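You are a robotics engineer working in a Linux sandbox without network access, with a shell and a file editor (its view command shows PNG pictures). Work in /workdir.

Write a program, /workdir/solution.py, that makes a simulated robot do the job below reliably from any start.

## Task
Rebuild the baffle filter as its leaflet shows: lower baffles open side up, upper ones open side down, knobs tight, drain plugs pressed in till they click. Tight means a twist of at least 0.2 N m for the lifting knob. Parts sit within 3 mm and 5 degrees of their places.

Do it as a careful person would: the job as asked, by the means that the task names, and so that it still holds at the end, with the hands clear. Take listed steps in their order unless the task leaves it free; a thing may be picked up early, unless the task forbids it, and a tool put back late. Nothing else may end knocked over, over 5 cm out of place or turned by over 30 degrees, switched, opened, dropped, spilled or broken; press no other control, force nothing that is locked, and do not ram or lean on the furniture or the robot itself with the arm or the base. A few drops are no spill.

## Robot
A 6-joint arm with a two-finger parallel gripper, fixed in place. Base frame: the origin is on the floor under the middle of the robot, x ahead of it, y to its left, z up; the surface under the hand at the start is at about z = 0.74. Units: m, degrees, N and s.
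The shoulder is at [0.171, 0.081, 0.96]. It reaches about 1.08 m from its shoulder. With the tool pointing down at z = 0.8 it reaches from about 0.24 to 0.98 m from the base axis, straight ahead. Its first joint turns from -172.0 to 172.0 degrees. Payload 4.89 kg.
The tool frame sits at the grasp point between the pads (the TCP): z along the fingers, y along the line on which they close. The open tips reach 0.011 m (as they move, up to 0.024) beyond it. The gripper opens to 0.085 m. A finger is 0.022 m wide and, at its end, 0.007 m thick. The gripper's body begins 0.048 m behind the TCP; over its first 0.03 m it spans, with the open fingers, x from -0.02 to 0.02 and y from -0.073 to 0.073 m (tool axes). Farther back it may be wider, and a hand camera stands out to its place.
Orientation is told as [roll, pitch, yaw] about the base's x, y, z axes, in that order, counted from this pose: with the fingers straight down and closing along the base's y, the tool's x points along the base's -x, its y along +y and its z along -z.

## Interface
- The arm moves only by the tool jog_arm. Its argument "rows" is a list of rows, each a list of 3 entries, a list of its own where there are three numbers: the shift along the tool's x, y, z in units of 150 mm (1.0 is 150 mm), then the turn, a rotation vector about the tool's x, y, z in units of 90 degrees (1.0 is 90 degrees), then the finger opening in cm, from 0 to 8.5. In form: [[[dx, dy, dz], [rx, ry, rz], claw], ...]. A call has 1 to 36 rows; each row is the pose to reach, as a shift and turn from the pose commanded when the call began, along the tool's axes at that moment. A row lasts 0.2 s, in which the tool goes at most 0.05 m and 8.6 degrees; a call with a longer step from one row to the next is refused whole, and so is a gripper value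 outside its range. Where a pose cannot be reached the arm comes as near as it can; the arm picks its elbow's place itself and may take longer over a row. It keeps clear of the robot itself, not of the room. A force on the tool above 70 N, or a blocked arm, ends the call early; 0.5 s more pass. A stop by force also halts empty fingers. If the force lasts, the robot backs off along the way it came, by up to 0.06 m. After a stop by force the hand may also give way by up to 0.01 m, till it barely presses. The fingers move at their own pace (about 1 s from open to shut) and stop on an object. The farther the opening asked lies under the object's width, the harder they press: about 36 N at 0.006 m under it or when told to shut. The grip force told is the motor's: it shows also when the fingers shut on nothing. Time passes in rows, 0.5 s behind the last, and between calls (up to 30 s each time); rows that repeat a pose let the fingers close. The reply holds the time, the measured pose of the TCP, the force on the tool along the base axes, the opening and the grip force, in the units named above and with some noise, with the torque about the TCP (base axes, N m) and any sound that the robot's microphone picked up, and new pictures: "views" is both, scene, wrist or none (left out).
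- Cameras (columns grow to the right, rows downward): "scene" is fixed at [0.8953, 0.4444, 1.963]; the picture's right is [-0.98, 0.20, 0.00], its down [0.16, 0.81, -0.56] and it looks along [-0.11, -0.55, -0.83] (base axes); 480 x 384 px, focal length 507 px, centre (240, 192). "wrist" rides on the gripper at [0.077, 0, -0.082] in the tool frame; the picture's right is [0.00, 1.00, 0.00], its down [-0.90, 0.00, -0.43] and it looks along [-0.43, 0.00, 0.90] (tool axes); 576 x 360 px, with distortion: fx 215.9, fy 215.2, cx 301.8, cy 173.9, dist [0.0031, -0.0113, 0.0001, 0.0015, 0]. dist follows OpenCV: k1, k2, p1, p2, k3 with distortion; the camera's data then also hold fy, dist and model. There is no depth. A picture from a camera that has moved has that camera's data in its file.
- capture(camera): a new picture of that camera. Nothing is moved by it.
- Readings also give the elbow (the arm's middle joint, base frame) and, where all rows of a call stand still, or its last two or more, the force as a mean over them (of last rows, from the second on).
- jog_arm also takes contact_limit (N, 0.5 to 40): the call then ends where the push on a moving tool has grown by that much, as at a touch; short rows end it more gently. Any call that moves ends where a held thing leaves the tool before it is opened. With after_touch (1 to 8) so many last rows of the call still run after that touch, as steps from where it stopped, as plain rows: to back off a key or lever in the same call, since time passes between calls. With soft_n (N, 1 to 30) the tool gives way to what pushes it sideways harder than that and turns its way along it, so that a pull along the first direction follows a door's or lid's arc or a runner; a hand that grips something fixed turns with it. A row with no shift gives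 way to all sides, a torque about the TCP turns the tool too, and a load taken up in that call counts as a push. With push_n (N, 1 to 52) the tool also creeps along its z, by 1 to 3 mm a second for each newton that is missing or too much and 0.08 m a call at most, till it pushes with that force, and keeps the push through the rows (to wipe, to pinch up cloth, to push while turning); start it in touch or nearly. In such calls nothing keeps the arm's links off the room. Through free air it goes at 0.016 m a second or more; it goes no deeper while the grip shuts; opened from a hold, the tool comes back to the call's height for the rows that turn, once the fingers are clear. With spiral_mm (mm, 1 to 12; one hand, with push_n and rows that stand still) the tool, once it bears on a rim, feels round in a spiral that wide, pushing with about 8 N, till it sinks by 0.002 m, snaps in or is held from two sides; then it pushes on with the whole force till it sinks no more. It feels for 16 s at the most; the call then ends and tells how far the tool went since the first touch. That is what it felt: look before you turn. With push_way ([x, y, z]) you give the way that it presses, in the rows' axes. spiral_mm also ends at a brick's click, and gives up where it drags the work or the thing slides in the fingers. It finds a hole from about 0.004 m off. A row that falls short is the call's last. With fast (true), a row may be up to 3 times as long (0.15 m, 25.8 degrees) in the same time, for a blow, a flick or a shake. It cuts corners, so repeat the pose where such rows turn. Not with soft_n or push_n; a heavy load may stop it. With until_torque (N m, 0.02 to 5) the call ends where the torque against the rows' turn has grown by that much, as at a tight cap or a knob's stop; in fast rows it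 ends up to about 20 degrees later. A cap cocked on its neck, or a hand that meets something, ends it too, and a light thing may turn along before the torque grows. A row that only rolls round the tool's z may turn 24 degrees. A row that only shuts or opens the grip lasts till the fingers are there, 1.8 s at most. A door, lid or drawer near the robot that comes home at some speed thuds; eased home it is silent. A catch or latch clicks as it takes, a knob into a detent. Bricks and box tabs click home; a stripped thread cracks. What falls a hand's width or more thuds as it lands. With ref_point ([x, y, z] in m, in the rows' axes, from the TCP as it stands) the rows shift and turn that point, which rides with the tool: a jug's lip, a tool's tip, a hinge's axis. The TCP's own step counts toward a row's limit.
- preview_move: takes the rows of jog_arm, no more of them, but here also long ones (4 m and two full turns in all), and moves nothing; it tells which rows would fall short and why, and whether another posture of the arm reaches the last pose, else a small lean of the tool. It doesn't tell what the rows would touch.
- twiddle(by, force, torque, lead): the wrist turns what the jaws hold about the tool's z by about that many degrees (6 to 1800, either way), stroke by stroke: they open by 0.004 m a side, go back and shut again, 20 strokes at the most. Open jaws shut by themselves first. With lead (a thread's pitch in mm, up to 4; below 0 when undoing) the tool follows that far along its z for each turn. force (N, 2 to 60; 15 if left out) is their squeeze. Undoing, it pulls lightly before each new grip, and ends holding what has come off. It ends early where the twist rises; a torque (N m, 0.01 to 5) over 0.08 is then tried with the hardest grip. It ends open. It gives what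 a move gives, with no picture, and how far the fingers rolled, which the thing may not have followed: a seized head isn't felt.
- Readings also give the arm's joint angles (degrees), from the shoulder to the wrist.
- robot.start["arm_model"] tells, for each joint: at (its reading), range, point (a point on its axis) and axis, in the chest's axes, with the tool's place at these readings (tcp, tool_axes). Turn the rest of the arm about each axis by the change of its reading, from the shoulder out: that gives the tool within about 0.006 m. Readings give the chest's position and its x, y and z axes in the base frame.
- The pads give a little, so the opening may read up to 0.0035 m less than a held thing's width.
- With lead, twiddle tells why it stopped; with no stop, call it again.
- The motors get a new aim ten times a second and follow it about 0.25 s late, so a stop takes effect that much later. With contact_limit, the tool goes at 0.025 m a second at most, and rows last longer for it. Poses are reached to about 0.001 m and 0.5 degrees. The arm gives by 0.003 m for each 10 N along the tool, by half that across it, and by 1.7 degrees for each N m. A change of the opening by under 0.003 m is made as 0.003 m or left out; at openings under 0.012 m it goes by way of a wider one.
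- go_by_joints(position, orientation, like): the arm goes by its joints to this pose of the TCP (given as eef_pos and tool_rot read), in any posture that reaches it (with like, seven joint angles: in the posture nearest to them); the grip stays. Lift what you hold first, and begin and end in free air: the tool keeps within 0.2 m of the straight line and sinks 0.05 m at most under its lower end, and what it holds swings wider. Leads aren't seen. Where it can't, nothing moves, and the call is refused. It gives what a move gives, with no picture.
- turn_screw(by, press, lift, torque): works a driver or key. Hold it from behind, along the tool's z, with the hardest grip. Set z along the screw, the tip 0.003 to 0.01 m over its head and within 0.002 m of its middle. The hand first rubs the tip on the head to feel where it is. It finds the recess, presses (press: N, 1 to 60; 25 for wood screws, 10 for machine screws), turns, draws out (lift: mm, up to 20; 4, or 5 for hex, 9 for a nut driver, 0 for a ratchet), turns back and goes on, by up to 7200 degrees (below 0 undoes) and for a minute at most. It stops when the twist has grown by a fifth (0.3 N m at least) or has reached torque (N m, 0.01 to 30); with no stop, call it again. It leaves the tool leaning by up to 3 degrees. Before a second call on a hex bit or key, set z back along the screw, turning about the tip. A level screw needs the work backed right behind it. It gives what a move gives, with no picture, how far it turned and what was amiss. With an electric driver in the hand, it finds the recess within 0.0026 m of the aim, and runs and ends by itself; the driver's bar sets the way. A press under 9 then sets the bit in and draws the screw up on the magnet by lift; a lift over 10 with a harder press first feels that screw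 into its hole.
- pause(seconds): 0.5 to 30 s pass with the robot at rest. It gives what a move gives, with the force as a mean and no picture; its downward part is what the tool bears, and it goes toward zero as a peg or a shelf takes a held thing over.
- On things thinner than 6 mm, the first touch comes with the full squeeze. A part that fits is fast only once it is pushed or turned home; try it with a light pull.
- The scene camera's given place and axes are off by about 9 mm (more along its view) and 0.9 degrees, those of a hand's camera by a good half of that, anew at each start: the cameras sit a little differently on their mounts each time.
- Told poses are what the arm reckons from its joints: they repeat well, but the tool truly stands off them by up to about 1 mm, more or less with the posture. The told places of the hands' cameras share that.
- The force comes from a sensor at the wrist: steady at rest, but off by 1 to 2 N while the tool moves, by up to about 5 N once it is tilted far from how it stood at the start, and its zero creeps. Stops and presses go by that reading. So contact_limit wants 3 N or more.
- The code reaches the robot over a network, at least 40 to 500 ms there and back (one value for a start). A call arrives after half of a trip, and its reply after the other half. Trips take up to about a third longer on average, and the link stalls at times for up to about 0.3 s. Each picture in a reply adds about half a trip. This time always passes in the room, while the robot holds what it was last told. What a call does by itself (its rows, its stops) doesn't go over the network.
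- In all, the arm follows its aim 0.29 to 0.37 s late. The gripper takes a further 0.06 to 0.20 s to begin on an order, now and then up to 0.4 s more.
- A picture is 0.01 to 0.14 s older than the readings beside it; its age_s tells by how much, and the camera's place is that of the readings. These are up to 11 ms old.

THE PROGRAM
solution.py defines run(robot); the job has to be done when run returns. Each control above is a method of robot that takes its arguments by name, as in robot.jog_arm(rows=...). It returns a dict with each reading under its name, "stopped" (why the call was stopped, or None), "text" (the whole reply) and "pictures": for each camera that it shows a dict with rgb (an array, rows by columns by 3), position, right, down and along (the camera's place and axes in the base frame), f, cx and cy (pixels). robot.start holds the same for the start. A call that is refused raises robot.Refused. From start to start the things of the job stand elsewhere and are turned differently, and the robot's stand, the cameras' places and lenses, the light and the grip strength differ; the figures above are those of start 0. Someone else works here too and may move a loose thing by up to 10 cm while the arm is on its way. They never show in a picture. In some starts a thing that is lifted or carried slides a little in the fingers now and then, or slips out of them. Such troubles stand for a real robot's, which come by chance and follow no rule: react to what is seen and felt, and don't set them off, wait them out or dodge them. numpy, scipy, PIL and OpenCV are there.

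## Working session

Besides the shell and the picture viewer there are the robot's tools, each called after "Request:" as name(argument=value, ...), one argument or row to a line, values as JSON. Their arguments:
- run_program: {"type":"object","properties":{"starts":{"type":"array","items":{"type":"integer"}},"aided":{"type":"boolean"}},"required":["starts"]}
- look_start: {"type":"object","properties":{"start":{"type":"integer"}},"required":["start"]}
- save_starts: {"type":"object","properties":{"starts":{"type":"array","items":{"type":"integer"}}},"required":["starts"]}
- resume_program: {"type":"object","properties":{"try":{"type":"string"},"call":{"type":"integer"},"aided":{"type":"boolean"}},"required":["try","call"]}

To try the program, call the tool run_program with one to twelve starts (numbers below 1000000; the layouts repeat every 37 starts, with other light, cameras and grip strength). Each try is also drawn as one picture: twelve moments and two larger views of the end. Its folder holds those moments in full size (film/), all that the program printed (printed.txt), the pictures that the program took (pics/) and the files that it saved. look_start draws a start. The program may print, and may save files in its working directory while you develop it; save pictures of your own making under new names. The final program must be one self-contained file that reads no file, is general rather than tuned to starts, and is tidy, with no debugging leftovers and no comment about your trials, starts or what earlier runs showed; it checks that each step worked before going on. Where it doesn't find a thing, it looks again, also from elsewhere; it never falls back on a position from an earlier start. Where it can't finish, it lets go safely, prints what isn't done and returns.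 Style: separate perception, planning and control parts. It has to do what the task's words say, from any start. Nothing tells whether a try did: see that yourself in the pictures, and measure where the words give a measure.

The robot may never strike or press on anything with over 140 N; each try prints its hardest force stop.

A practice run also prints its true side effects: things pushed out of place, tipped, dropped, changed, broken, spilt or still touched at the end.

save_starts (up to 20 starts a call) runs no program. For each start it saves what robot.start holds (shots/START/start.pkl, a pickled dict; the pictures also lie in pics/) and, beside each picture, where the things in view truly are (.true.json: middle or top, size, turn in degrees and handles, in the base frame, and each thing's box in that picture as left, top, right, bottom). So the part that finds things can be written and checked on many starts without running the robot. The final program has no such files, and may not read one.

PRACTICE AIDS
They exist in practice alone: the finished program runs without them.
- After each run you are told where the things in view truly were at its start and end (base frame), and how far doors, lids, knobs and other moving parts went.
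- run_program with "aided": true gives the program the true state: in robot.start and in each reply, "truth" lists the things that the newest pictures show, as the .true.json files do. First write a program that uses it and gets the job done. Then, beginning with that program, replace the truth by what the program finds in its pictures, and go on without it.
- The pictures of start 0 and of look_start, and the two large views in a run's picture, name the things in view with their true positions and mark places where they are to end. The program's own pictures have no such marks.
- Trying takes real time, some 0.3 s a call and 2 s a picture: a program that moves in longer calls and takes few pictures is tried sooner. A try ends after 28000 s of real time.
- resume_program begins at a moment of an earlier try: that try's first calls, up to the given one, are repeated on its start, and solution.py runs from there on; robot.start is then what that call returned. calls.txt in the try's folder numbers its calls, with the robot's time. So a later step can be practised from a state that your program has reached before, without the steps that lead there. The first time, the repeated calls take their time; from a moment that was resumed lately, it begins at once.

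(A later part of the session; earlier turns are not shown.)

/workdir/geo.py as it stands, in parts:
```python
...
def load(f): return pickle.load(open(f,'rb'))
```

```bash
cd /workdir; cat fitlib.py; cat dimframe.py; cat dimparts.py; cat mont.py; cat solution.py | tail -90
```

```text
from geo import *
from scipy.spatial import ConvexHull
from scipy.optimize import least_squares
class Piece:
    def __init__(s,V,solid=True):
        V=np.array(V,float); s.V=V; s.solid=solid
        h=ConvexHull(V); eq=h.equations
        keep=[];idx=[]
        for e in eq:
            for k,q in enumerate(keep):
                if q[:3]@e[:3]>0.9995: idx.append(k);break
            else: idx.append(len(keep)); keep.append(e)
        s.planes=np.array(keep); E=[]
        for i,tri in enumerate(h.simplices):
            for k,j in enumerate(h.neighbors[i]):
                if j>i and idx[i]!=idx[j]:
                    a,b=np.delete(tri,k); E.append((a,b,idx[i],idx[j]))
        s.E=np.array(E)
def box(x0,x1,y0,y1,z0,z1): return [(x,y,z) for x in(x0,x1) for y in(y0,y1) for z in(z0,z1)]
def lathe(cx,cy,prof,n=16,ph=0):
    a=np.arange(n)*2*np.pi/n+ph
    return [(cx+r*np.cos(t),cy+r*np.sin(t),z) for r,z in prof for t in a]
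class Model:
    def __init__(s,pieces,step=4.):
        s.P=[Piece(np.array(v)/1000,sol) for v,sol in pieces]
        off=np.cumsum([0]+[len(p.V) for p in s.P]); s.V=np.vstack([p.V for p in s.P])
        A=[];B=[];T=[];N1=[];N2=[];H=[]
        for p,o in zip(s.P,off):
            for a,b,i,j in p.E:
                n=max(1,int(round(np.linalg.norm(p.V[a]-p.V[b])*1000/step)))
                for t in (np.arange(n)+.5)/n: A.append(a+o);B.append(b+o);T.append(t);N1.append(p.planes[i,:3]);N2.append(p.planes[j,:3]);H.append(p.solid)
        s.A,s.B,s.T,s.N1,s.N2,s.H=map(np.array,(A,B,T,N1,N2,H)); s.crease=(s.N1*s.N2).sum(1)<0.85
    def pts(s,V=None):
        V=s.V if V is None else V
        return V[s.A]+(V[s.B]-V[s.A])*s.T[:,None], V[s.B]-V[s.A]
    def visible(s,eye):
        P,_=s.pts(); d=eye-P; d/=np.linalg.norm(d,axis=1)[:,None]
        f1=(d*s.N1).sum(1)>0; f2=(d*s.N2).sum(1)>0
        ok=((f1!=f2)&(s.H|s.crease))|(s.crease&f1&f2)
        i=np.flatnonzero(ok); Q=P[i]+d[i]*2e-4; d=d[i]
        for p in s.P:
            if not p.solid: continue
            den=d@p.planes[:,:3].T; num=-(Q@p.planes[:,:3].T+p.planes[:,3]+2e-5)
            t=num/np.where(abs(den)<1e-9,1e-9,den)
            lo=np.where(den<=-1e-9,t,0).max(1).clip(0); hi=np.where(den>-1e-9,t,9).min(1)
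            k=lo>=hi; i,Q,d=i[k],Q[k],d[k]
        return i
def measure(img,uv,nrm,rng):
    k=np.arange(-rng-1,rng+1.01,0.5); tg=np.c_[-nrm[:,1],nrm[:,0]]
    pr=0
    for t in(-1,0,1):
        q=(uv[:,None]+k[None,:,None]*nrm[:,None]+t*tg[:,None]).astype('f')
        pr=pr+cv2.remap(img,q[...,0],q[...,1],cv2.INTER_LINEAR)/3
    g=np.linalg.norm(pr[:,2:]-pr[:,:-2],axis=2); k=k[1:-1]
    pk=(g[:,1:-1]>=g[:,:-2])&(g[:,1:-1]>g[:,2:])
    sc=np.where(pk,np.sqrt(g[:,1:-1])*np.exp(-0.5*(k[1:-1]/(0.7*rng))**2),0); j=sc.argmax(1)+1; r=np.arange(len(j))
    a,b,c=g[r,j-1],g[r,j],g[r,j+1]
    off=k[j]+0.5*np.clip((a-c)/np.minimum(2*(a-2*b+c),-1e-6),-.5,.5)
    return off,np.where(sc.max(1)>0,b,0)
def prep(c):
    c.img=cv2.GaussianBlur(c.rgb.astype('f'),(0,0),0.7)
def Rz(a): return Rot.from_euler('z',a).as_matrix()
def draw(c,model,R,t,scale=3,img=None,col=(0,255,0),V=None):
    if img is None: img=cv2.resize(((c.rgb[:,:,::-1]/255.)**0.7*255).astype('uint8'),None,fx=scale,fy=scale,interpolation=cv2.INTER_CUBIC)
    i=model.visible(R.T@(c.p-t)); P,_=model.pts(V); uv=c.proj(P[i]@R.T+t)
    for u in (uv+.5)*scale-.5: cv2.circle(img,tuple(np.round(u).astype(int)),1,col,-1)
    return img
def fit_dims(build,par,free,cams,pose,x0,mask,ranges=(4,3,2,2,1.5,1.5),corr=None,step=3):
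    """pose(x)->list of (R,t); corr: fixed mount error or None to fit it."""
    par=dict(par); x=np.array(x0,float); cr=np.load('corr5.npy') if corr is None else corr
    def verts(p): return np.vstack([np.array(v)/1000 for v,_ in build(**p)])
    for rng in ranges:
        M=Model(build(**par),step); V0=verts(par); dV=np.stack([verts({**par,k:par[k]+1})-V0 for k in free]) if free else np.zeros((0,)+V0.shape)
        P,Dn=M.pts(); O=[]
        for c in cams:
            c.set(cr)
            for q,(R,t) in enumerate(pose(x)):
                i=M.visible(R.T@(c.p-t)); W=P[i]@R.T+t; uv=c.proj(W); tg=c.proj(W+Dn[i]@R.T*0.01)-uv
                ok=(uv[:,0]>6)&(uv[:,0]<569)&(uv[:,1]>6)&(uv[:,1]<353)&(np.linalg.norm(tg,axis=1)>1e-4)&(W[:,2]>0.7402)
                i,uv,tg=i[ok],uv[ok],tg[ok]; ok=mask[uv[:,1].astype(int),uv[:,0].astype(int)]>0; i,uv,tg=i[ok],uv[ok],tg[ok]
                if len(i)<5: continue
                n=np.c_[-tg[:,1],tg[:,0]]/np.linalg.norm(tg,axis=1)[:,None]
                off,g=measure(c.img,uv,n,rng); ok=g>3
                O.append((c,q,i[ok],(uv+n*off[:,None])[ok],n[ok],np.minimum(1,g[ok]/10)))
        def f(z):
            Pp,_=M.pts(V0+np.tensordot(z[len(x)+6:],dV,1)); ps=pose(z[:len(x)]); o=[]
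            for c,q,i,uv,n,w in O:
                c.set(cr+(z[len(x):len(x)+6] if corr is None else 0)); R,t=ps[q]; o.append(w*((c.proj(Pp[i]@R.T+t)-uv)*n).sum(1))
            return np.concatenate(o+[z[len(x)+6:]*0.3,z[len(x):len(x)+6]])
        r=least_squares(f,np.r_[x,np.zeros(6+len(free))],loss='cauchy',f_scale=rng/4,x_scale='jac',max_nfev=8)
        z=r.x; n=len(x); x=z[:n]
        if corr is None: cr=cr+z[n:n+6]
        for k,v in zip(free,z[n+6:]): par[k]+=v
        print(rng,len(r.fun),'med',np.median(abs(r.fun)).round(3),x,cr[:3]*1000,np.degrees(cr[3:]))
    print({k:round(float(v),2) for k,v in par.items()})
    for c in cams: c.set(cr)
    return par,x,cr
from fitlib import *
def frame(L=164,W=102,Wi=87,H=28,cw=1.5,ch=4,Wl=68,zl=2,Xi=131,Xi2=134,Xo=161,Hg=24,gc=1.5,gh=5,zg=2,Xs=147.5,Rs=8.5,Rh=5,Hs=22,pitch=46,pb=7,pt=5,Hp=24,Hk=16,Wp=72,tb=2.5,tt=1.5,Wt=79,Ht=28,Xp=115,Yp=94.5,Rp=2.5,Hpin=42,Rst=3,Hst=50,Lo=164):
    P=[]
    def add(V,solid=True):
        V=np.array(V,float); P.append((V,solid)); P.append((V*[-1,-1,1],solid))
    add([(x,y,z) for x in(-L,L) for y,z in((Wi,0),(W,0),(W,H),(Wi+cw,H),(Wi,H-ch))])
    add(box(-Xi,Xi,Wl,Wi,0,zl))
    add([(x,y,z) for y in(-Wi,Wi) for x,z in((Xi,0),(Xi2,0),(Xi2,Hg),(Xi+gc,Hg),(Xi,Hg-gh))])
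    add(box(Xo,Lo,-Wi,Wi,0,Hg)); add(box(Xi2,Xo,-Wi,Wi,0,zg))
    add(lathe(Xs,0,[(Rs,zg),(Rs,Hs)],24)); add(lathe(Xs,0,[(Rh,Hs-3),(Rh,Hs)],24),False)
    for k in range(-2,3):
        add([(k*pitch+s*w,y,z) for s in(-1,1) for y in(Wp,Wi) for w,z in((pb,zl),(pb,Hk),(pt,Hp))])
        add([(k*pitch+s*w,y,z) for s in(-1,1) for y in(Wt,Wi) for w,z in((tb,Hp),(tt,Ht))])
    for x in(-Xp,Xp): add(lathe(x,Yp,[(Rp,H),(Rp,Hpin-2),(Rp-1,Hpin)]))
    add(lathe(0,Yp,[(Rst,H),(Rst,Hst-1.5),(Rst-1,Hst)]))
    return P
if __name__=='__main__':
    import inspect
    par={k:v.default for k,v in inspect.signature(frame).parameters.items()}
    fs=sorted(glob.glob('runs/005_start5/[cdkb]*.pkl'))+sorted(glob.glob('runs/004_start5/*.pkl'))
    C=[Cam(load(f)['pic']) for f in fs]
    mx=np.percentile(np.stack([c.rgb.mean(2) for c in C]),80,axis=0)
    mask=(mx>75).astype('uint8'); mask=cv2.erode(cv2.morphologyEx(mask,cv2.MORPH_OPEN,np.ones((15,15))),np.ones((11,11))); np.save('mask5.npy',mask)
    keep=[i for i,f in enumerate(fs) if f.split('/')[-1][0] in 'cdf']; C=[C[i] for i in keep]; fs=[fs[i] for i in keep]
    for c in C: prep(c)
    pose=lambda x:[(Rz(x[3]),x[:3])]
    x=[0.619,0.145,0.75,np.pi/2]
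    par,x,cr=fit_dims(frame,par,['H','Hg'],C,pose,x,mask,(4,3,2))
    par,x,cr=fit_dims(frame,par,list(par),C,pose,x,mask,(3,3,2,2,1.5,1.5))
    pickle.dump((par,x,cr),open('framefit.pkl','wb'))
    M=Model(frame(**par),1.5)
    for c,f in zip(C,fs):
        cv2.imwrite('v/fr_'+f.split('/')[-1][:-4]+'.png',draw(c,M,*pose(x)[0],scale=4))
from fitlib import *
import inspect
def defaults(f): return {k:v.default for k,v in inspect.signature(f).parameters.items()}
def baffle(L=85,W=15,H=14,t=1.5,nw=3.5,nd=8):
    P=[(box(-L,L,s*(W-t),s*W,0,H),True) for s in(-1,1)]
    P+=[(box(-L,L,s*nw,s*(W-t),0,t),True) for s in(-1,1)]+[(box(-L+nd,L-nd,-nw,nw,0,t),True)]
    return P
def bar(L=128,W=15,H=11,hx=115,hy=8,R=3.7):
    return [(box(-L,L,-W,W,0,H),True)]+[(lathe(x,hy,[(R,H-3),(R,H)],16),False) for x in(-hx,0,hx)]
def knob(R=13.8,Rt=11,Rb=11,z0=10,z1=13,z2=24,H=27,r=6.5):
    return [(lathe(0,0,[(Rb,z0),(R,z1),(R,z2),(Rt,H)],24),True),(lathe(0,0,[(r,0),(r,z0)],24),True)]
def plug(R=8,H=22,z0=10,r=4.5,z1=4,rt=3):
    return [(lathe(0,0,[(R,z0),(R,H)],24),True),(lathe(0,0,[(rt,0),(r,z1),(r,z0)],24),True)]
if __name__=='__main__':
    cr=np.load('corr5.npy'); mask=np.load('mask5.npy')
    def cams(pats):
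        fs=[f for p in pats for f in sorted(glob.glob(p))]; C=[Cam(load(f)['pic'],cr) for f in fs]
        for c in C: prep(c)
        return C
    Rx=lambda a:Rot.from_euler('x',a).as_matrix()
    o=[]
    def show(c,M,poses,ctr,half=45,s=5):
        im=None
        for R,t in poses: im=draw(c,M,R,t,s,im)
        u=(c.proj(np.array([ctr]))[0]*s).astype(int); im=np.pad(im,((600,600),(600,600),(0,0))); u+=600
        o.append(im[u[1]-half*s:u[1]+half*s,u[0]-half*s:u[0]+half*s][::-1,::-1])
    C=cams(['runs/005_start5/k[0-5].pkl','runs/005_start5/d[01].pkl','runs/004_start5/frame2.pkl'])
    pose=lambda x:[(Rz(np.pi/2)@Rx(np.pi),np.array([x[0]+0.06*k,x[1],x[2]])) for k in range(5)]
    p,x,_=fit_dims(baffle,defaults(baffle),list(defaults(baffle)),C,pose,[0.535,-0.1535,0.7645],mask,(3,2,2,1.5),cr,1.5)
    show(C[2],Model(baffle(**p),1),pose(x),[0.655,-0.24,0.76]);show(C[0],Model(baffle(**p),1),pose(x),[0.715,-0.07,0.76])
    C=cams(['runs/005_start5/[db]*.pkl','runs/004_start5/leaf[34].pkl','runs/004_start5/frame3.pkl','runs/005_start5/k0.pkl'])
    pose=lambda x:[(Rz(np.pi/2),x[:3]),(Rz(-np.pi/2),x[:3]+[x[3],0,0])]
    p,x,_=fit_dims(bar,defaults(bar),list(defaults(bar)),C,pose,[0.769,0.1465,0.7505,0.062],mask,(3,2,2,1.5),cr,1)
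    show(C[0],Model(bar(**p),1),pose(x),[0.769,0.03,0.76]);show(C[-1],Model(bar(**p),1),pose(x),[0.769,0.03,0.76])
    C=cams(['runs/005_start5/k[0-5].pkl','runs/005_start5/d[123].pkl','runs/005_start5/b0.pkl'])
    pose=lambda x:[(np.eye(3),np.r_[x[:2],0.7505]),(np.eye(3),np.r_[x[2:4],0.7405])]
    p,x,_=fit_dims(knob,defaults(knob),list(defaults(knob)),C,pose,[0.811,-0.0415,0.754,-0.3045],mask,(3,2,2,1.5),cr,1)
    for i,ct in((0,[0.811,-0.0415,0.765]),(2,[0.754,-0.3045,0.755]),(3,[0.754,-0.3045,0.755]),(1,[0.754,-0.3045,0.755])): show(C[i],Model(knob(**p),1),pose(x),ct,22.5 and 25,9)
    C=cams(['runs/005_start5/k[0-6].pkl'])
    def pose(x):
        o=[]
        for q in(x[:4],x[4:]):
            R=Rz(q[3])@Rot.from_euler('y',np.pi/2).as_matrix(); o.append((R,q[:3]-R@[0,0,0.011]))
        return o
    p,x,_=fit_dims(plug,defaults(plug),list(defaults(plug)),C,pose,[0.84,-0.2915,0.7585,-0.3,0.659,-0.3025,0.7485,0],mask,(4,3,3,2,2,1.5),cr,1)
    for i,ct in((1,x[:3]),(4,x[4:7]),(5,x[4:7]),(6,x[4:7])): show(C[i],Model(plug(**p),1),pose(x),ct,25,9)
    cv2.imwrite('v/b.png',np.vstack([np.hstack(o[i:i+4]) for i in(0,4,8)]))
import sys,cv2,numpy as np
def mont(files,out,cols=2,scale=1.6,rot=False):
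    ims=[]
    for f in files:
        a=cv2.imread(f) if isinstance(f,str) else f
        if rot: a=a[::-1,::-1]
        a=cv2.resize(a,None,fx=scale,fy=scale,interpolation=cv2.INTER_CUBIC)
        if isinstance(f,str): cv2.putText(a,f.split('/')[-1],(4,16),0,0.55,(0,255,255),1)
        ims.append(a)
    H=max(i.shape[0] for i in ims);W=max(i.shape[1] for i in ims)
    ims=[cv2.copyMakeBorder(i,0,H-i.shape[0],0,W-i.shape[1],cv2.BORDER_CONSTANT) for i in ims]
    while len(ims)%cols: ims.append(np.zeros_like(ims[0]))
    cv2.imwrite(out,np.vstack([np.hstack(ims[i:i+cols]) for i in range(0,len(ims),cols)]))
if __name__=='__main__':
    mont(sys.argv[4:],sys.argv[1],int(sys.argv[2]),abs(float(sys.argv[3])),float(sys.argv[3])<0)
import numpy as np, cv2, pickle, os, sys, time
from scipy.spatial.transform import Rotation as Rot
R0=np.diag([-1.,1,-1])
def pose_of(r):
    return np.array(r['eef_pos'],float), Rot.from_euler('xyz',r['tool_rot'],degrees=True).as_matrix()@R0
def rot(roll,pitch,yaw): return Rot.from_euler('xyz',[roll,pitch,yaw],degrees=True).as_matrix()@R0
class Arm:
    def __init__(s,robot):
        s.r=robot; s.last=robot.start; s.p,s.R=pose_of(s.last); s.claw=s.last['gripper_width']*100; s.claw=min(s.claw,8.5); s.log=[]
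    def move(s,p,R=None,claw=None,step=0.045,astep=8,hold=0,**kw):
        p=np.array(p,float); R=s.R if R is None else R
        if claw is not None: s.claw=claw
        while True:
            d=s.R.T@(p-s.p); w=Rot.from_matrix(s.R.T@R).as_rotvec(degrees=True)
            n=max(1,int(np.ceil(max(np.linalg.norm(d)/step,np.linalg.norm(w)/astep))))
            m=min(n,34)
            rows=[[list(d*i/n/0.15),list(w*i/n/90),s.claw] for i in range(1,m+1)]
            k=dict(kw)
            if m<n: k.pop('views',None)
            else: rows+= [rows[-1]]*hold
            r=s.r.jog_arm(rows=rows,**k); s.last=r
            if r['stopped']:
                print('STOP',r['stopped']); s.p,s.R=pose_of(r); return r
            s.p=s.p+s.R@d*m/n; s.R=s.R@Rot.from_rotvec(w*m/n,degrees=True).as_matrix()
            if m==n: return r
    def shot(s,name,cam='wrist'):
        r=s.r.capture(camera=cam)
        pickle.dump({'pic':r['pictures'][cam],'pose':pose_of(s.last),'truth':r.get('truth')},open(name+'.pkl','wb'))
        cv2.imwrite(name+'.png',r['pictures'][cam]['rgb'][:,:,::-1])
        return r
CAM=np.array([0.077,0,-0.082]); ALONG=np.array([-0.43,0,0.903])
def look_pose(target,dist,R):
    c=np.array(target)-R@ALONG*dist
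    return c-R@CAM
def tipd(w): return 0.011+np.sqrt(0.0575**2-(w/2-0.0057)**2)-0.044
def Ryp(yaw,pitch=0): return Rot.from_euler('z',yaw,degrees=True).as_matrix()@rot(0,pitch,0)
def run(robot):
    a=Arm(robot); n=[0]
    def say(tag,r,full=False):
        print(tag,r['time_s'],r['eef_pos'],r['tool_rot'],'F',r['force'],'T',r['torque'],'w',r['gripper_width'],r['grip_force'],'|',r['stopped'],{k:v for k,v in r.items() if k not in robot.start and k not in('truth',)})
        if full: print('   ',r['text'].replace('\n',' / '))
    def shot(tag):
        r=robot.jog_arm(rows=[[[0,0,0],[0,0,0],a.claw]],views='wrist'); a.last=r; n[0]+=1
        pickle.dump({k:v for k,v in r.items()},open('s%02d_%s.pkl'%(n[0],tag),'wb')); cv2.imwrite('s%02d_%s.png'%(n[0],tag),r['pictures']['wrist']['rgb'][:,:,::-1]); say('shot '+tag,r)
    def grip(c):
        a.claw=c; r=robot.jog_arm(rows=[[[0,0,0],[0,0,0],c]]); a.last=r; say('grip %.1f'%c,r); return r
    def up(z): return a.move([a.p[0],a.p[1],z])
    def pick(x,y,ztip,yaw,w,op):
        if a.p[2]<0.86: up(0.86)
        R=Ryp(yaw); a.move([x,y,0.86],R,claw=op); shot('over')
        say('down',a.move([x,y,ztip+tipd(w)],hold=1)); grip(0.0); up(0.86)
    def fine(p):
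        a.move(p,hold=2); e=np.array(p)-a.last['eef_pos']; say('hover',a.last); return e
    r=a.move([0.5,0.0,0.85],Ryp(0),claw=3.0)
    r=a.move([0.45,0.0,0.785]); r=a.move([0.45,0.0,0.755],step=0.004,contact_limit=4); say('touch table',r,True)
    say('rest',robot.pause(seconds=0.5),True); up(0.86)
    for (x,k) in((0.535,0),(0.595,1)):
        pick(x,0.445+0.01,0.757,90,0.03,4.6)
        y=0.145+0.115-0.046*k
        a.move([0.629,y,0.86],Ryp(0)); e=fine([0.629,y,0.825]); shot('lower')
        r=a.move([0.629,y,0.782],step=0.005,contact_limit=5); say('seat',r,True); shot('seated')
        grip(3.6); up(0.86); shot('after')
    pick(0.535,-0.155+0.01,0.757,90,0.03,4.6); y=0.145+0.092
    a.move([0.629,y,0.86],Ryp(0)); e=fine([0.629,y,0.83]); shot('upper')
    r=a.move([0.629,y,0.790],step=0.005,contact_limit=5); say('seat',r,True); shot('seated')
    grip(3.6); up(0.86); shot('after')
    pick(0.769,0.145+0.025,0.7525,90,0.03,4.6)
    a.move([0.533,0.17,0.87]); fine([0.533,0.17,0.832]); shot('bar')
    r=a.move([0.533,0.17,0.798],step=0.005,contact_limit=8); say('seat',r,True); shot('seated')
    grip(3.8); up(0.86); shot('after')
    pick(0.811,-0.043,0.763,90,0.027,4.6)
    a.move([0.525,0.145,0.87]); fine([0.525,0.145,0.845]); shot('knob')
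    r=a.move([0.525,0.145,0.825],step=0.004,contact_limit=4); say('seat',r,True); shot('seated')
    for i in range(3):
        r=robot.twiddle(by=1800,force=15,torque=0.3,lead=1.0); say('twiddle',r,True); a.p,a.R=pose_of(r); a.claw=r['gripper_width']*100
        shot('tw')
        if r['stopped'] or 'tight' in r['text']: break
    a.claw=4.5; grip(4.5); up(0.88); shot('after')
```

```bash
cd /workdir; ls runs/006_start5 runs/006_start42 | head -100; python3 mont.py v/a.png 3 1.15 runs/006_start5/s0[1-9]*.png; python3 mont.py v/b.png 3 1.15 runs/006_start5/s1[0-9]*.png runs/006_start5/s2*.png
```

```text
runs/006_start42:
calls.txt
film
film.png
pics
printed.txt
s01_over.pkl
s01_over.png
s02_lower.pkl
s02_lower.png
s03_seated.pkl
s03_seated.png
s04_after.pkl
s04_after.png
s05_over.pkl
s05_over.png
s06_lower.pkl
s06_lower.png
s07_seated.pkl
s07_seated.png
s08_after.pkl
s08_after.png
s09_over.pkl
s09_over.png
s10_upper.pkl
s10_upper.png
s11_seated.pkl
s11_seated.png
s12_after.pkl
s12_after.png
s13_over.pkl
s13_over.png
s14_bar.pkl
s14_bar.png
s15_seated.pkl
s15_seated.png
s16_after.pkl
s16_after.png
s17_over.pkl
s17_over.png
s18_knob.pkl
s18_knob.png
s19_seated.pkl
s19_seated.png
s20_tw.pkl
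s20_tw.png
s21_tw.pkl
s21_tw.png
s22_tw.pkl
s22_tw.png
s23_after.pkl
s23_after.png
solution.py

runs/006_start5:
calls.txt
film
film.png
pics
printed.txt
s01_over.pkl
s01_over.png
s02_lower.pkl
s02_lower.png
s03_seated.pkl
s03_seated.png
s04_after.pkl
s04_after.png
s05_over.pkl
s05_over.png
s06_lower.pkl
s06_lower.png
s07_seated.pkl
s07_seated.png
s08_after.pkl
s08_after.png
s09_over.pkl
s09_over.png
s10_upper.pkl
s10_upper.png
s11_seated.pkl
s11_seated.png
s12_after.pkl
s12_after.png
s13_over.pkl
s13_over.png
s14_bar.pkl
s14_bar.png
s15_seated.pkl
s15_seated.png
s16_after.pkl
s16_after.png
s17_over.pkl
s17_over.png
s18_knob.pkl
s18_knob.png
s19_seated.pkl
s19_seated.png
s20_tw.pkl
s20_tw.png
```

View /workdir/v/a.png

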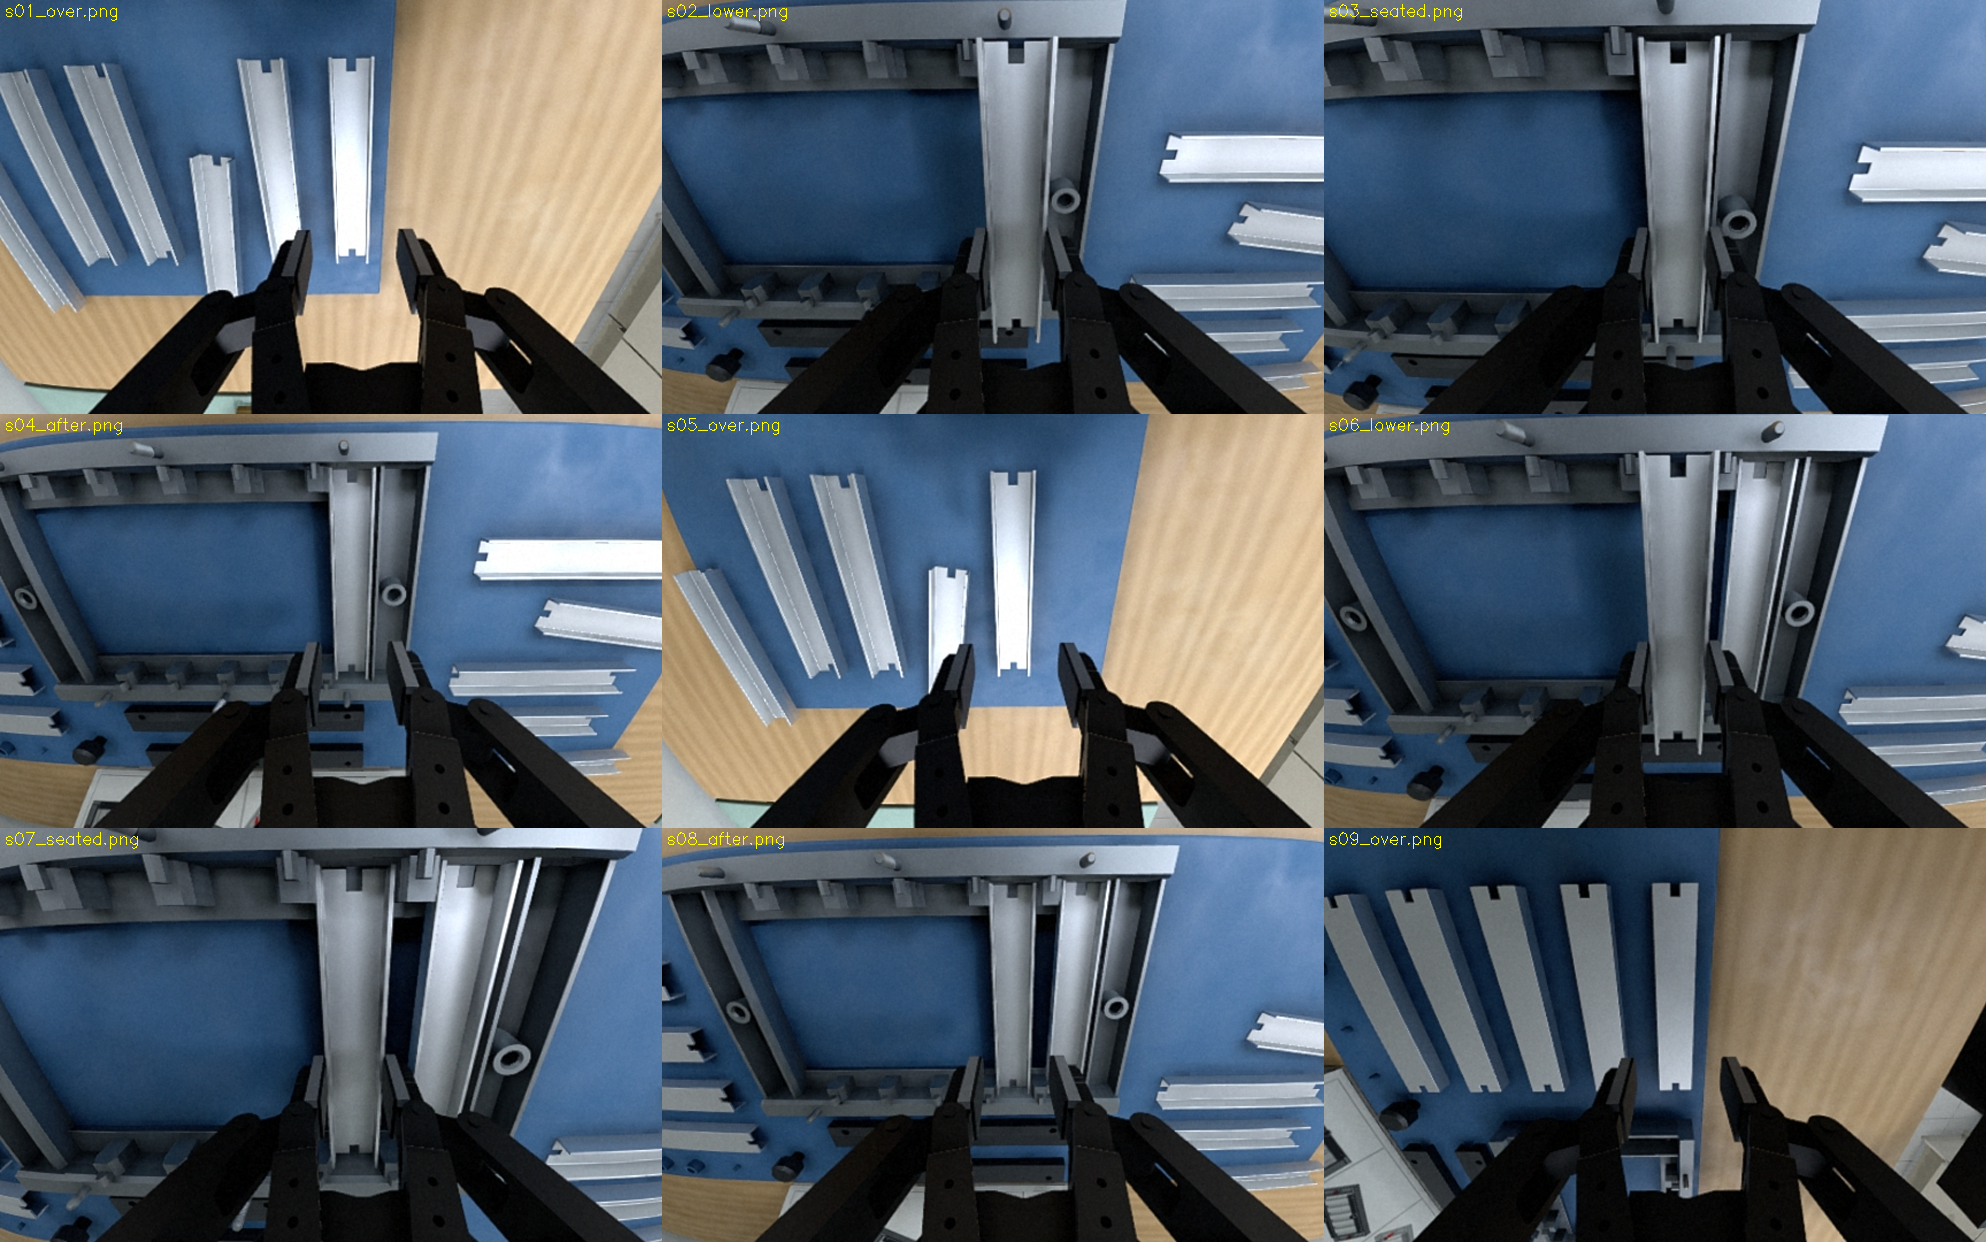

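View /workdir/v/b.png

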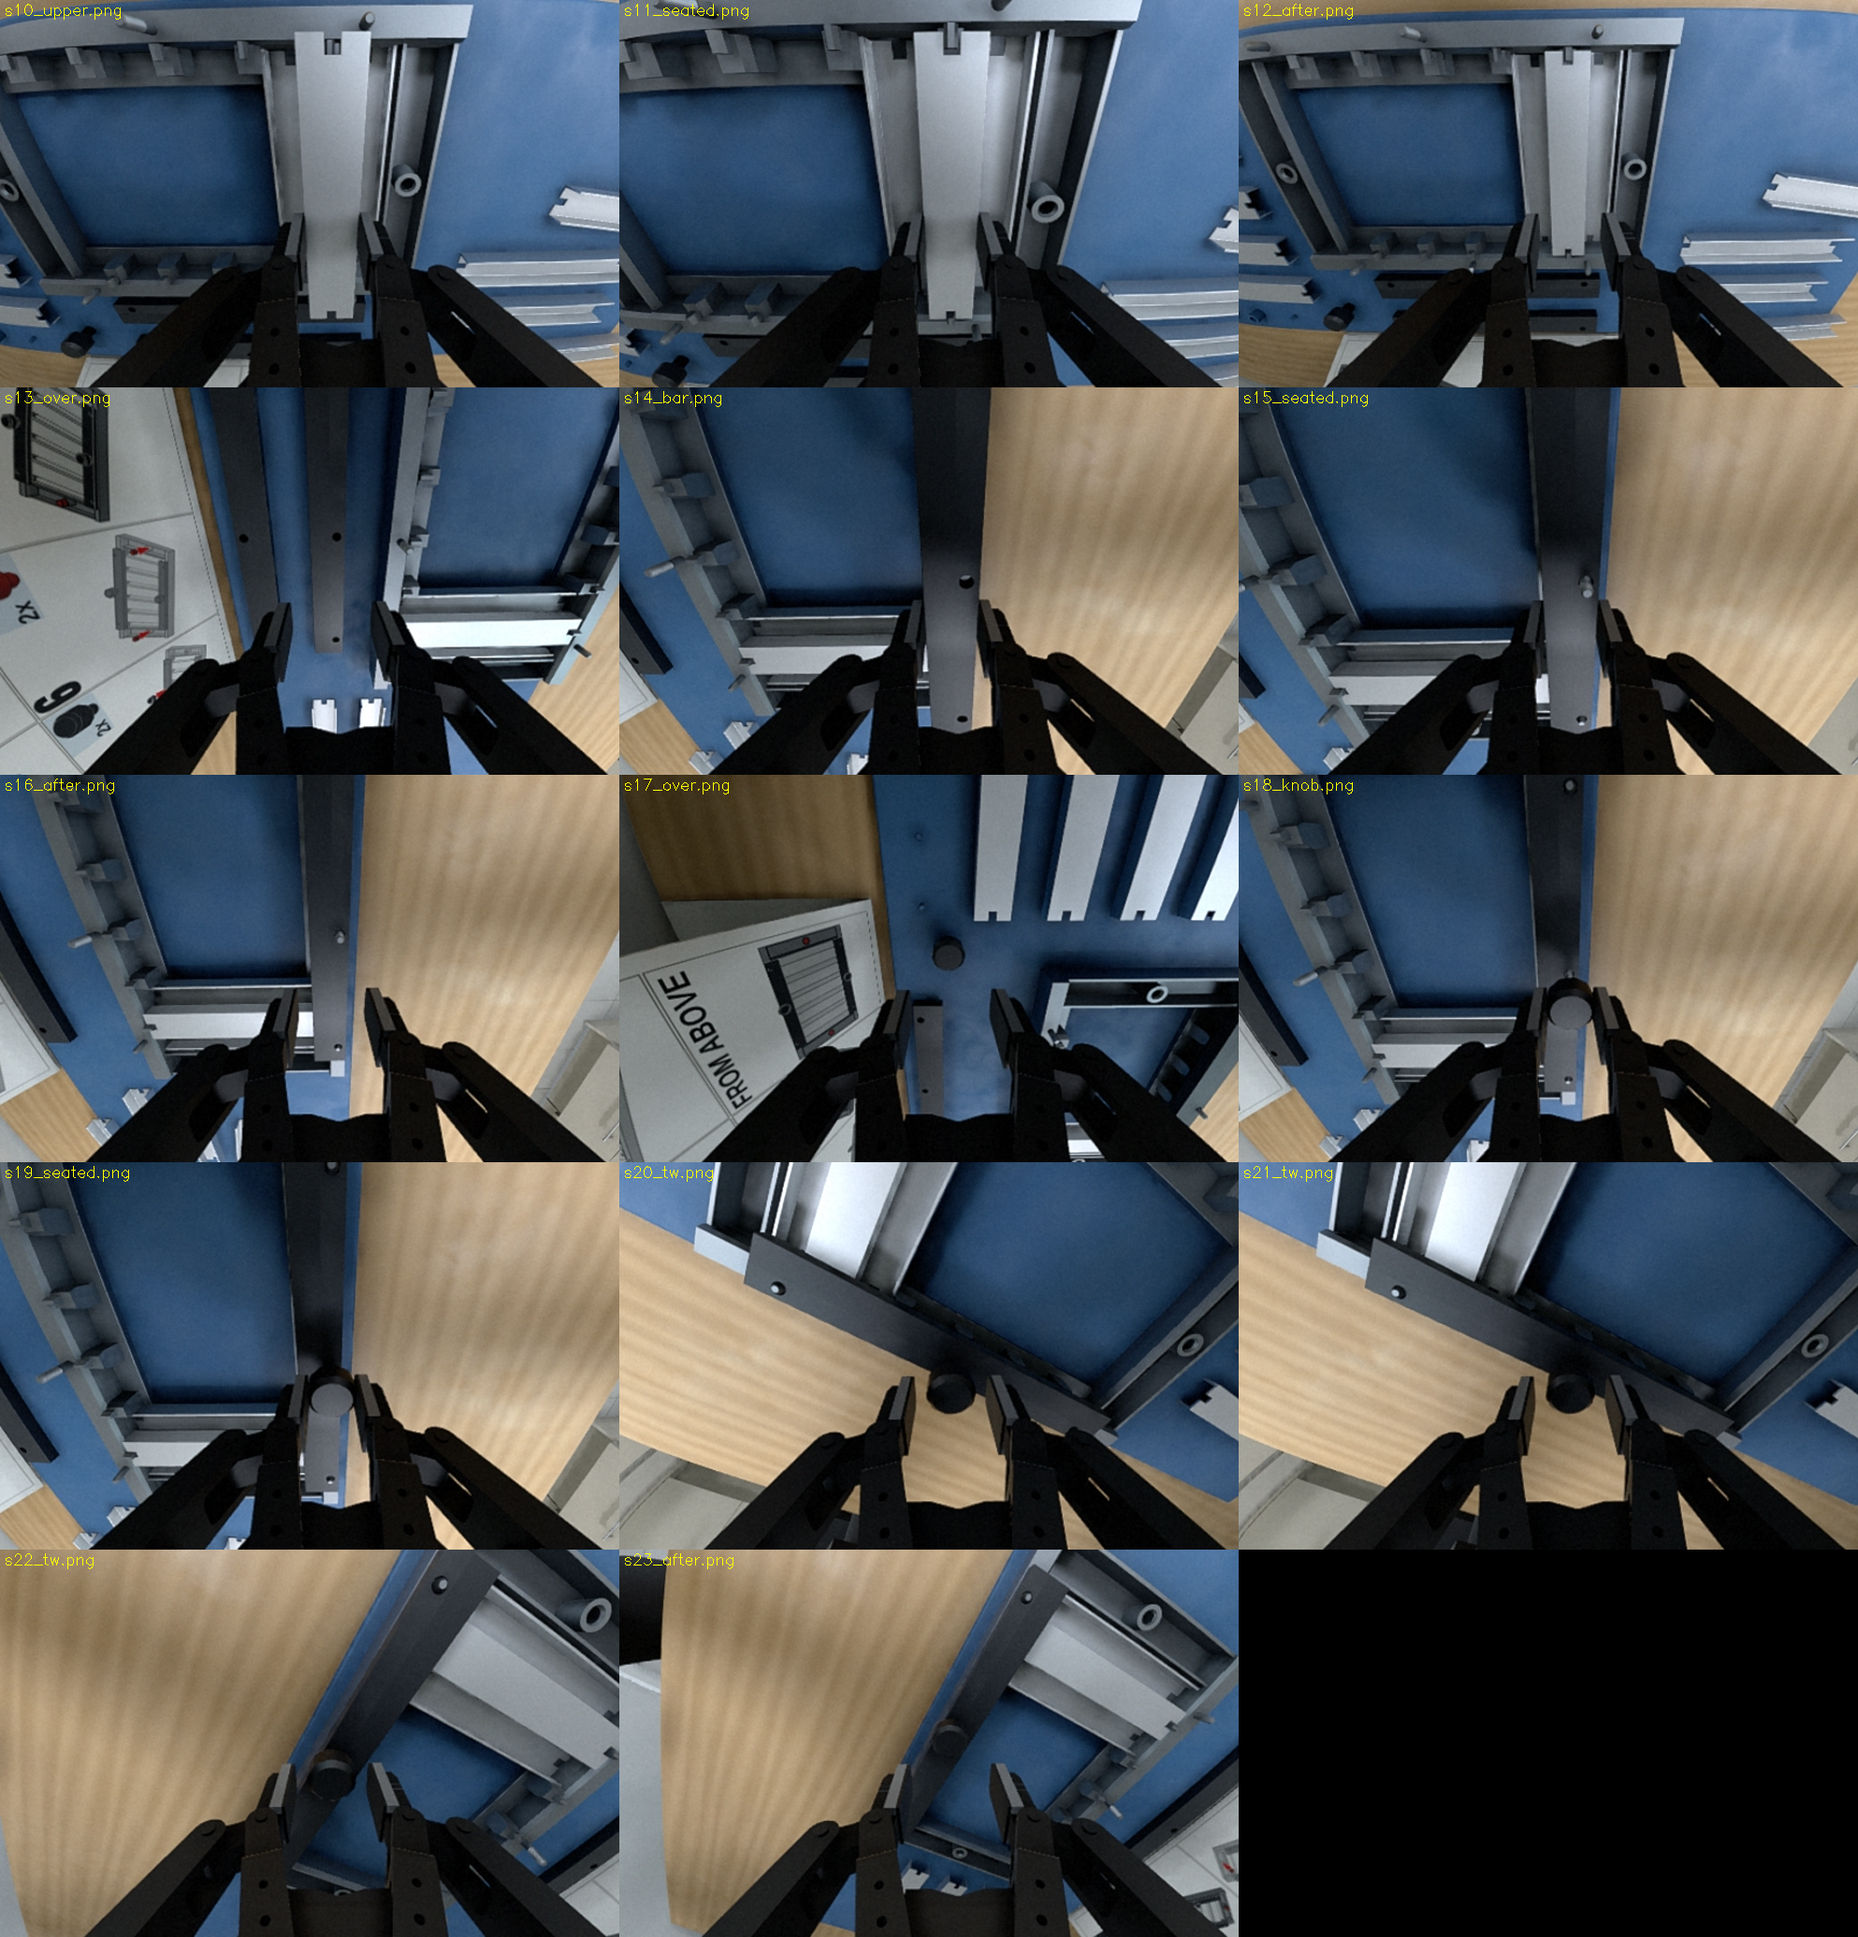

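```bash
cd /workdir; python3 mont.py v/a.png 3 1.35 shots/{0,2,3,5,8,11}/pics/000_scene.png; cat shots/2/pics/000_scene.true.json | head -c 2500; cat stats.py | head -40; python3 - <<'E'
import pickle
s=pickle.load(open('/workdir/shots/2/start.pkl','rb'))
print({k:(v if k not in('pictures',) else None) for k,v in s.items()})
E
```

```text
{"time_s": 0.0, "things": [{"name": "baffle", "centre": [0.764, -0.135, 0.757], "size": [0.03, 0.17, 0.014], "yaw": -45.0, "tilt": 0, "foot_top_z": [0.75, 0.764], "box": [164, 278, 230, 347]}, {"name": "baffle", "centre": [0.806, -0.177, 0.757], "size": [0.03, 0.17, 0.014], "yaw": -45.0, "tilt": 0, "foot_top_z": [0.75, 0.764], "box": [144, 263, 210, 329]}, {"name": "baffle", "centre": [0.848, -0.219, 0.757], "size": [0.03, 0.17, 0.014], "yaw": -45.0, "tilt": 0, "foot_top_z": [0.75, 0.764], "box": [124, 249, 190, 312]}, {"name": "baffle", "centre": [0.891, -0.262, 0.757], "size": [0.03, 0.17, 0.014], "yaw": -45.0, "tilt": 0, "foot_top_z": [0.75, 0.764], "box": [106, 235, 172, 295]}, {"name": "baffle", "centre": [0.933, -0.304, 0.757], "size": [0.03, 0.17, 0.014], "yaw": -45.0, "tilt": 0, "foot_top_z": [0.75, 0.764], "box": [89, 222, 154, 279]}, {"name": "baffle", "centre": [1.048, -0.339, 0.754], "size": [0.03, 0.17, 0.014], "yaw": 124.0, "tilt": 13, "foot_top_z": [0.74, 0.767], "box": [38, 217, 110, 267]}, {"name": "baffle", "centre": [0.339, -0.559, 0.757], "size": [0.03, 0.17, 0.014], "yaw": 135.0, "tilt": 180, "foot_top_z": [0.75, 0.764], "box": [324, 137, 365, 178]}, {"name": "baffle", "centre": [0.382, -0.601, 0.757], "size": [0.03, 0.17, 0.014], "yaw": 135.0, "tilt": 180, "foot_top_z": [0.75, 0.764], "box": [306, 128, 347, 168]}, {"name": "baffle", "centre": [0.424, -0.644, 0.757], "size": [0.03, 0.17, 0.014], "yaw": 135.0, "tilt":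 180, "foot_top_z": [0.75, 0.764], "box": [288, 119, 330, 158]}, {"name": "baffle", "centre": [0.467, -0.686, 0.757], "size": [0.03, 0.17, 0.014], "yaw": 135.0, "tilt": 180, "foot_top_z": [0.75, 0.764], "box": [271, 111, 313, 148]}, {"name": "baffle", "centre": [0.509, -0.728, 0.757], "size": [0.03, 0.17, 0.014], "yaw": 135.0, "tilt": 180, "foot_top_z": [0.75, 0.764], "box": [255, 103, 296, 139]}, {"name": "keeper bar", "centre": [0.717, -0.512, 0.755], "size": [0.256, 0.03, 0.011], "yaw": -135.0, "tilt": 0, "foot_top_z": [0.75, 0.761], "box": [173, 149, 246, 211]}, {"name": "keeper bar", "centre": [0.761, -0.556, 0.755], "size": [0.256, 0.03, 0.011], "yaw": 45.0, "tilt": 0, "foot_top_z": [0.75, 0.761], "box": [156, 139, 229, 198]}, {"name": "lifting knob", "centre": [0.628, -0.694, 0.763], "size": [0.028, 0.027, 0.027], "yaw": -23.0, "tilt": 0, "foot_top_z": [0.75, 0.777], "box": [233, 123, 243, 134]}, {"name": "lifting knob", "centre": [0.501, -0.799, 0.763], "size": [0.028, 0.027, 0.027], "yaw": -11.0, "tilt": 74, "foot_import json,pickle,numpy as np
for s in range(37):
    d=pickle.load(open(f'shots/{s}/start.pkl','rb'))
    T=json.load(open(f'shots/{s}/pics/000_scene.true.json'))['things']
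    print('== start',s,d['eef_pos'],d['tool_rot'],d['joint angles'],'sh',d['arm_model']['point'][0],d['chest position'],'cam',d['pictures']['scene']['position'],d['pictures']['scene']['f'], len(T))
    for t in T:
        if t['name']!='baffle' or t['tilt'] not in(0,180): print('   ',t['name'],t['centre'],t['size'],t['yaw'],t['tilt'],t['foot_top_z'],{k:v for k,v in t.items() if k not in('name','centre','size','yaw','tilt','foot_top_z','box')})
{'stopped': None, 'text': 'time_s: 0.0\neef_pos: [0.3205, -0.3155, 1.0134]\ntool_rot: [-0.1, 0.0, 0.1]\nforce: [0.0, 0.0, 0.0]\ntorque: [0.0, 0.0, 0.0]\ngripper_width: 0.0851\ngrip_force: 0.1\njoint angles: [-69.5, -11.8, 0.0, 119.7, 108.0, 90.1, -69.6]\nelbow: [0.0361, 0.084, 1.376]\nchest position: [0.0, -0.0001, 0.9599]\nchest axes: [[1.0, -0.0002, 0.0], [0.0002, 1.0, 0.0], [0.0, 0.0, 1.0]]', 'time_s': 0.0, 'eef_pos': [0.3205, -0.3155, 1.0134], 'tool_rot': [-0.1, 0.0, 0.1], 'force': [0.0, 0.0, 0.0], 'torque': [0.0, 0.0, 0.0], 'gripper_width': 0.0851, 'grip_force': 0.1, 'joint angles': [-69.5, -11.8, 0.0, 119.7, 108.0, 90.1, -69.6], 'elbow': [0.0361, 0.084, 1.376], 'chest position': [0.0, -0.0001, 0.9599], 'chest axes': [[1.0, -0.0002, 0.0], [0.0002, 1.0, 0.0], [0.0, 0.0, 1.0]], 'pictures': None, 'arm_model': {'at': [-69.53, -11.79, 0.0, 119.72, 108.0, 90.06, -69.6], 'range': [[-170.0, 170.0], [-95.0, 112.0], [0.0, 0.0], [2.0, 164.0], [-66.0, 273.0], [-170.0, 170.0], [-175.0, 175.0]], 'point': [[0.06, 0.0, 0.0], [0.1893, 0.0483, 0.0], [0.1893, 0.0483, 0.0], [0.0362, 0.0838, 0.416], [0.1666, -0.2656, 0.2954], [0.2856, -0.2212, 0.2954], [0.3205, -0.315, 0.1955]], 'axis': [[0.0, 0.0, 1.0], [0.9368, 0.3498, 0.0], [0.0, 0.0, 0.0], [0.9368, 0.3498, 0.0], [-0.9368, -0.3498, 0.0], [-0.3498, 0.9368, -0.0013], [-0.0006, -0.0016, -1.0]], 'slides':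 [False, False, False, False, False, False, False], 'tcp': [0.3205, -0.3153, 0.0535], 'tool_axes': [[-1.0, -0.0013, 0.0006], [-0.0013, 1.0, -0.0016], [-0.0006, -0.0016, -1.0]]}}
```

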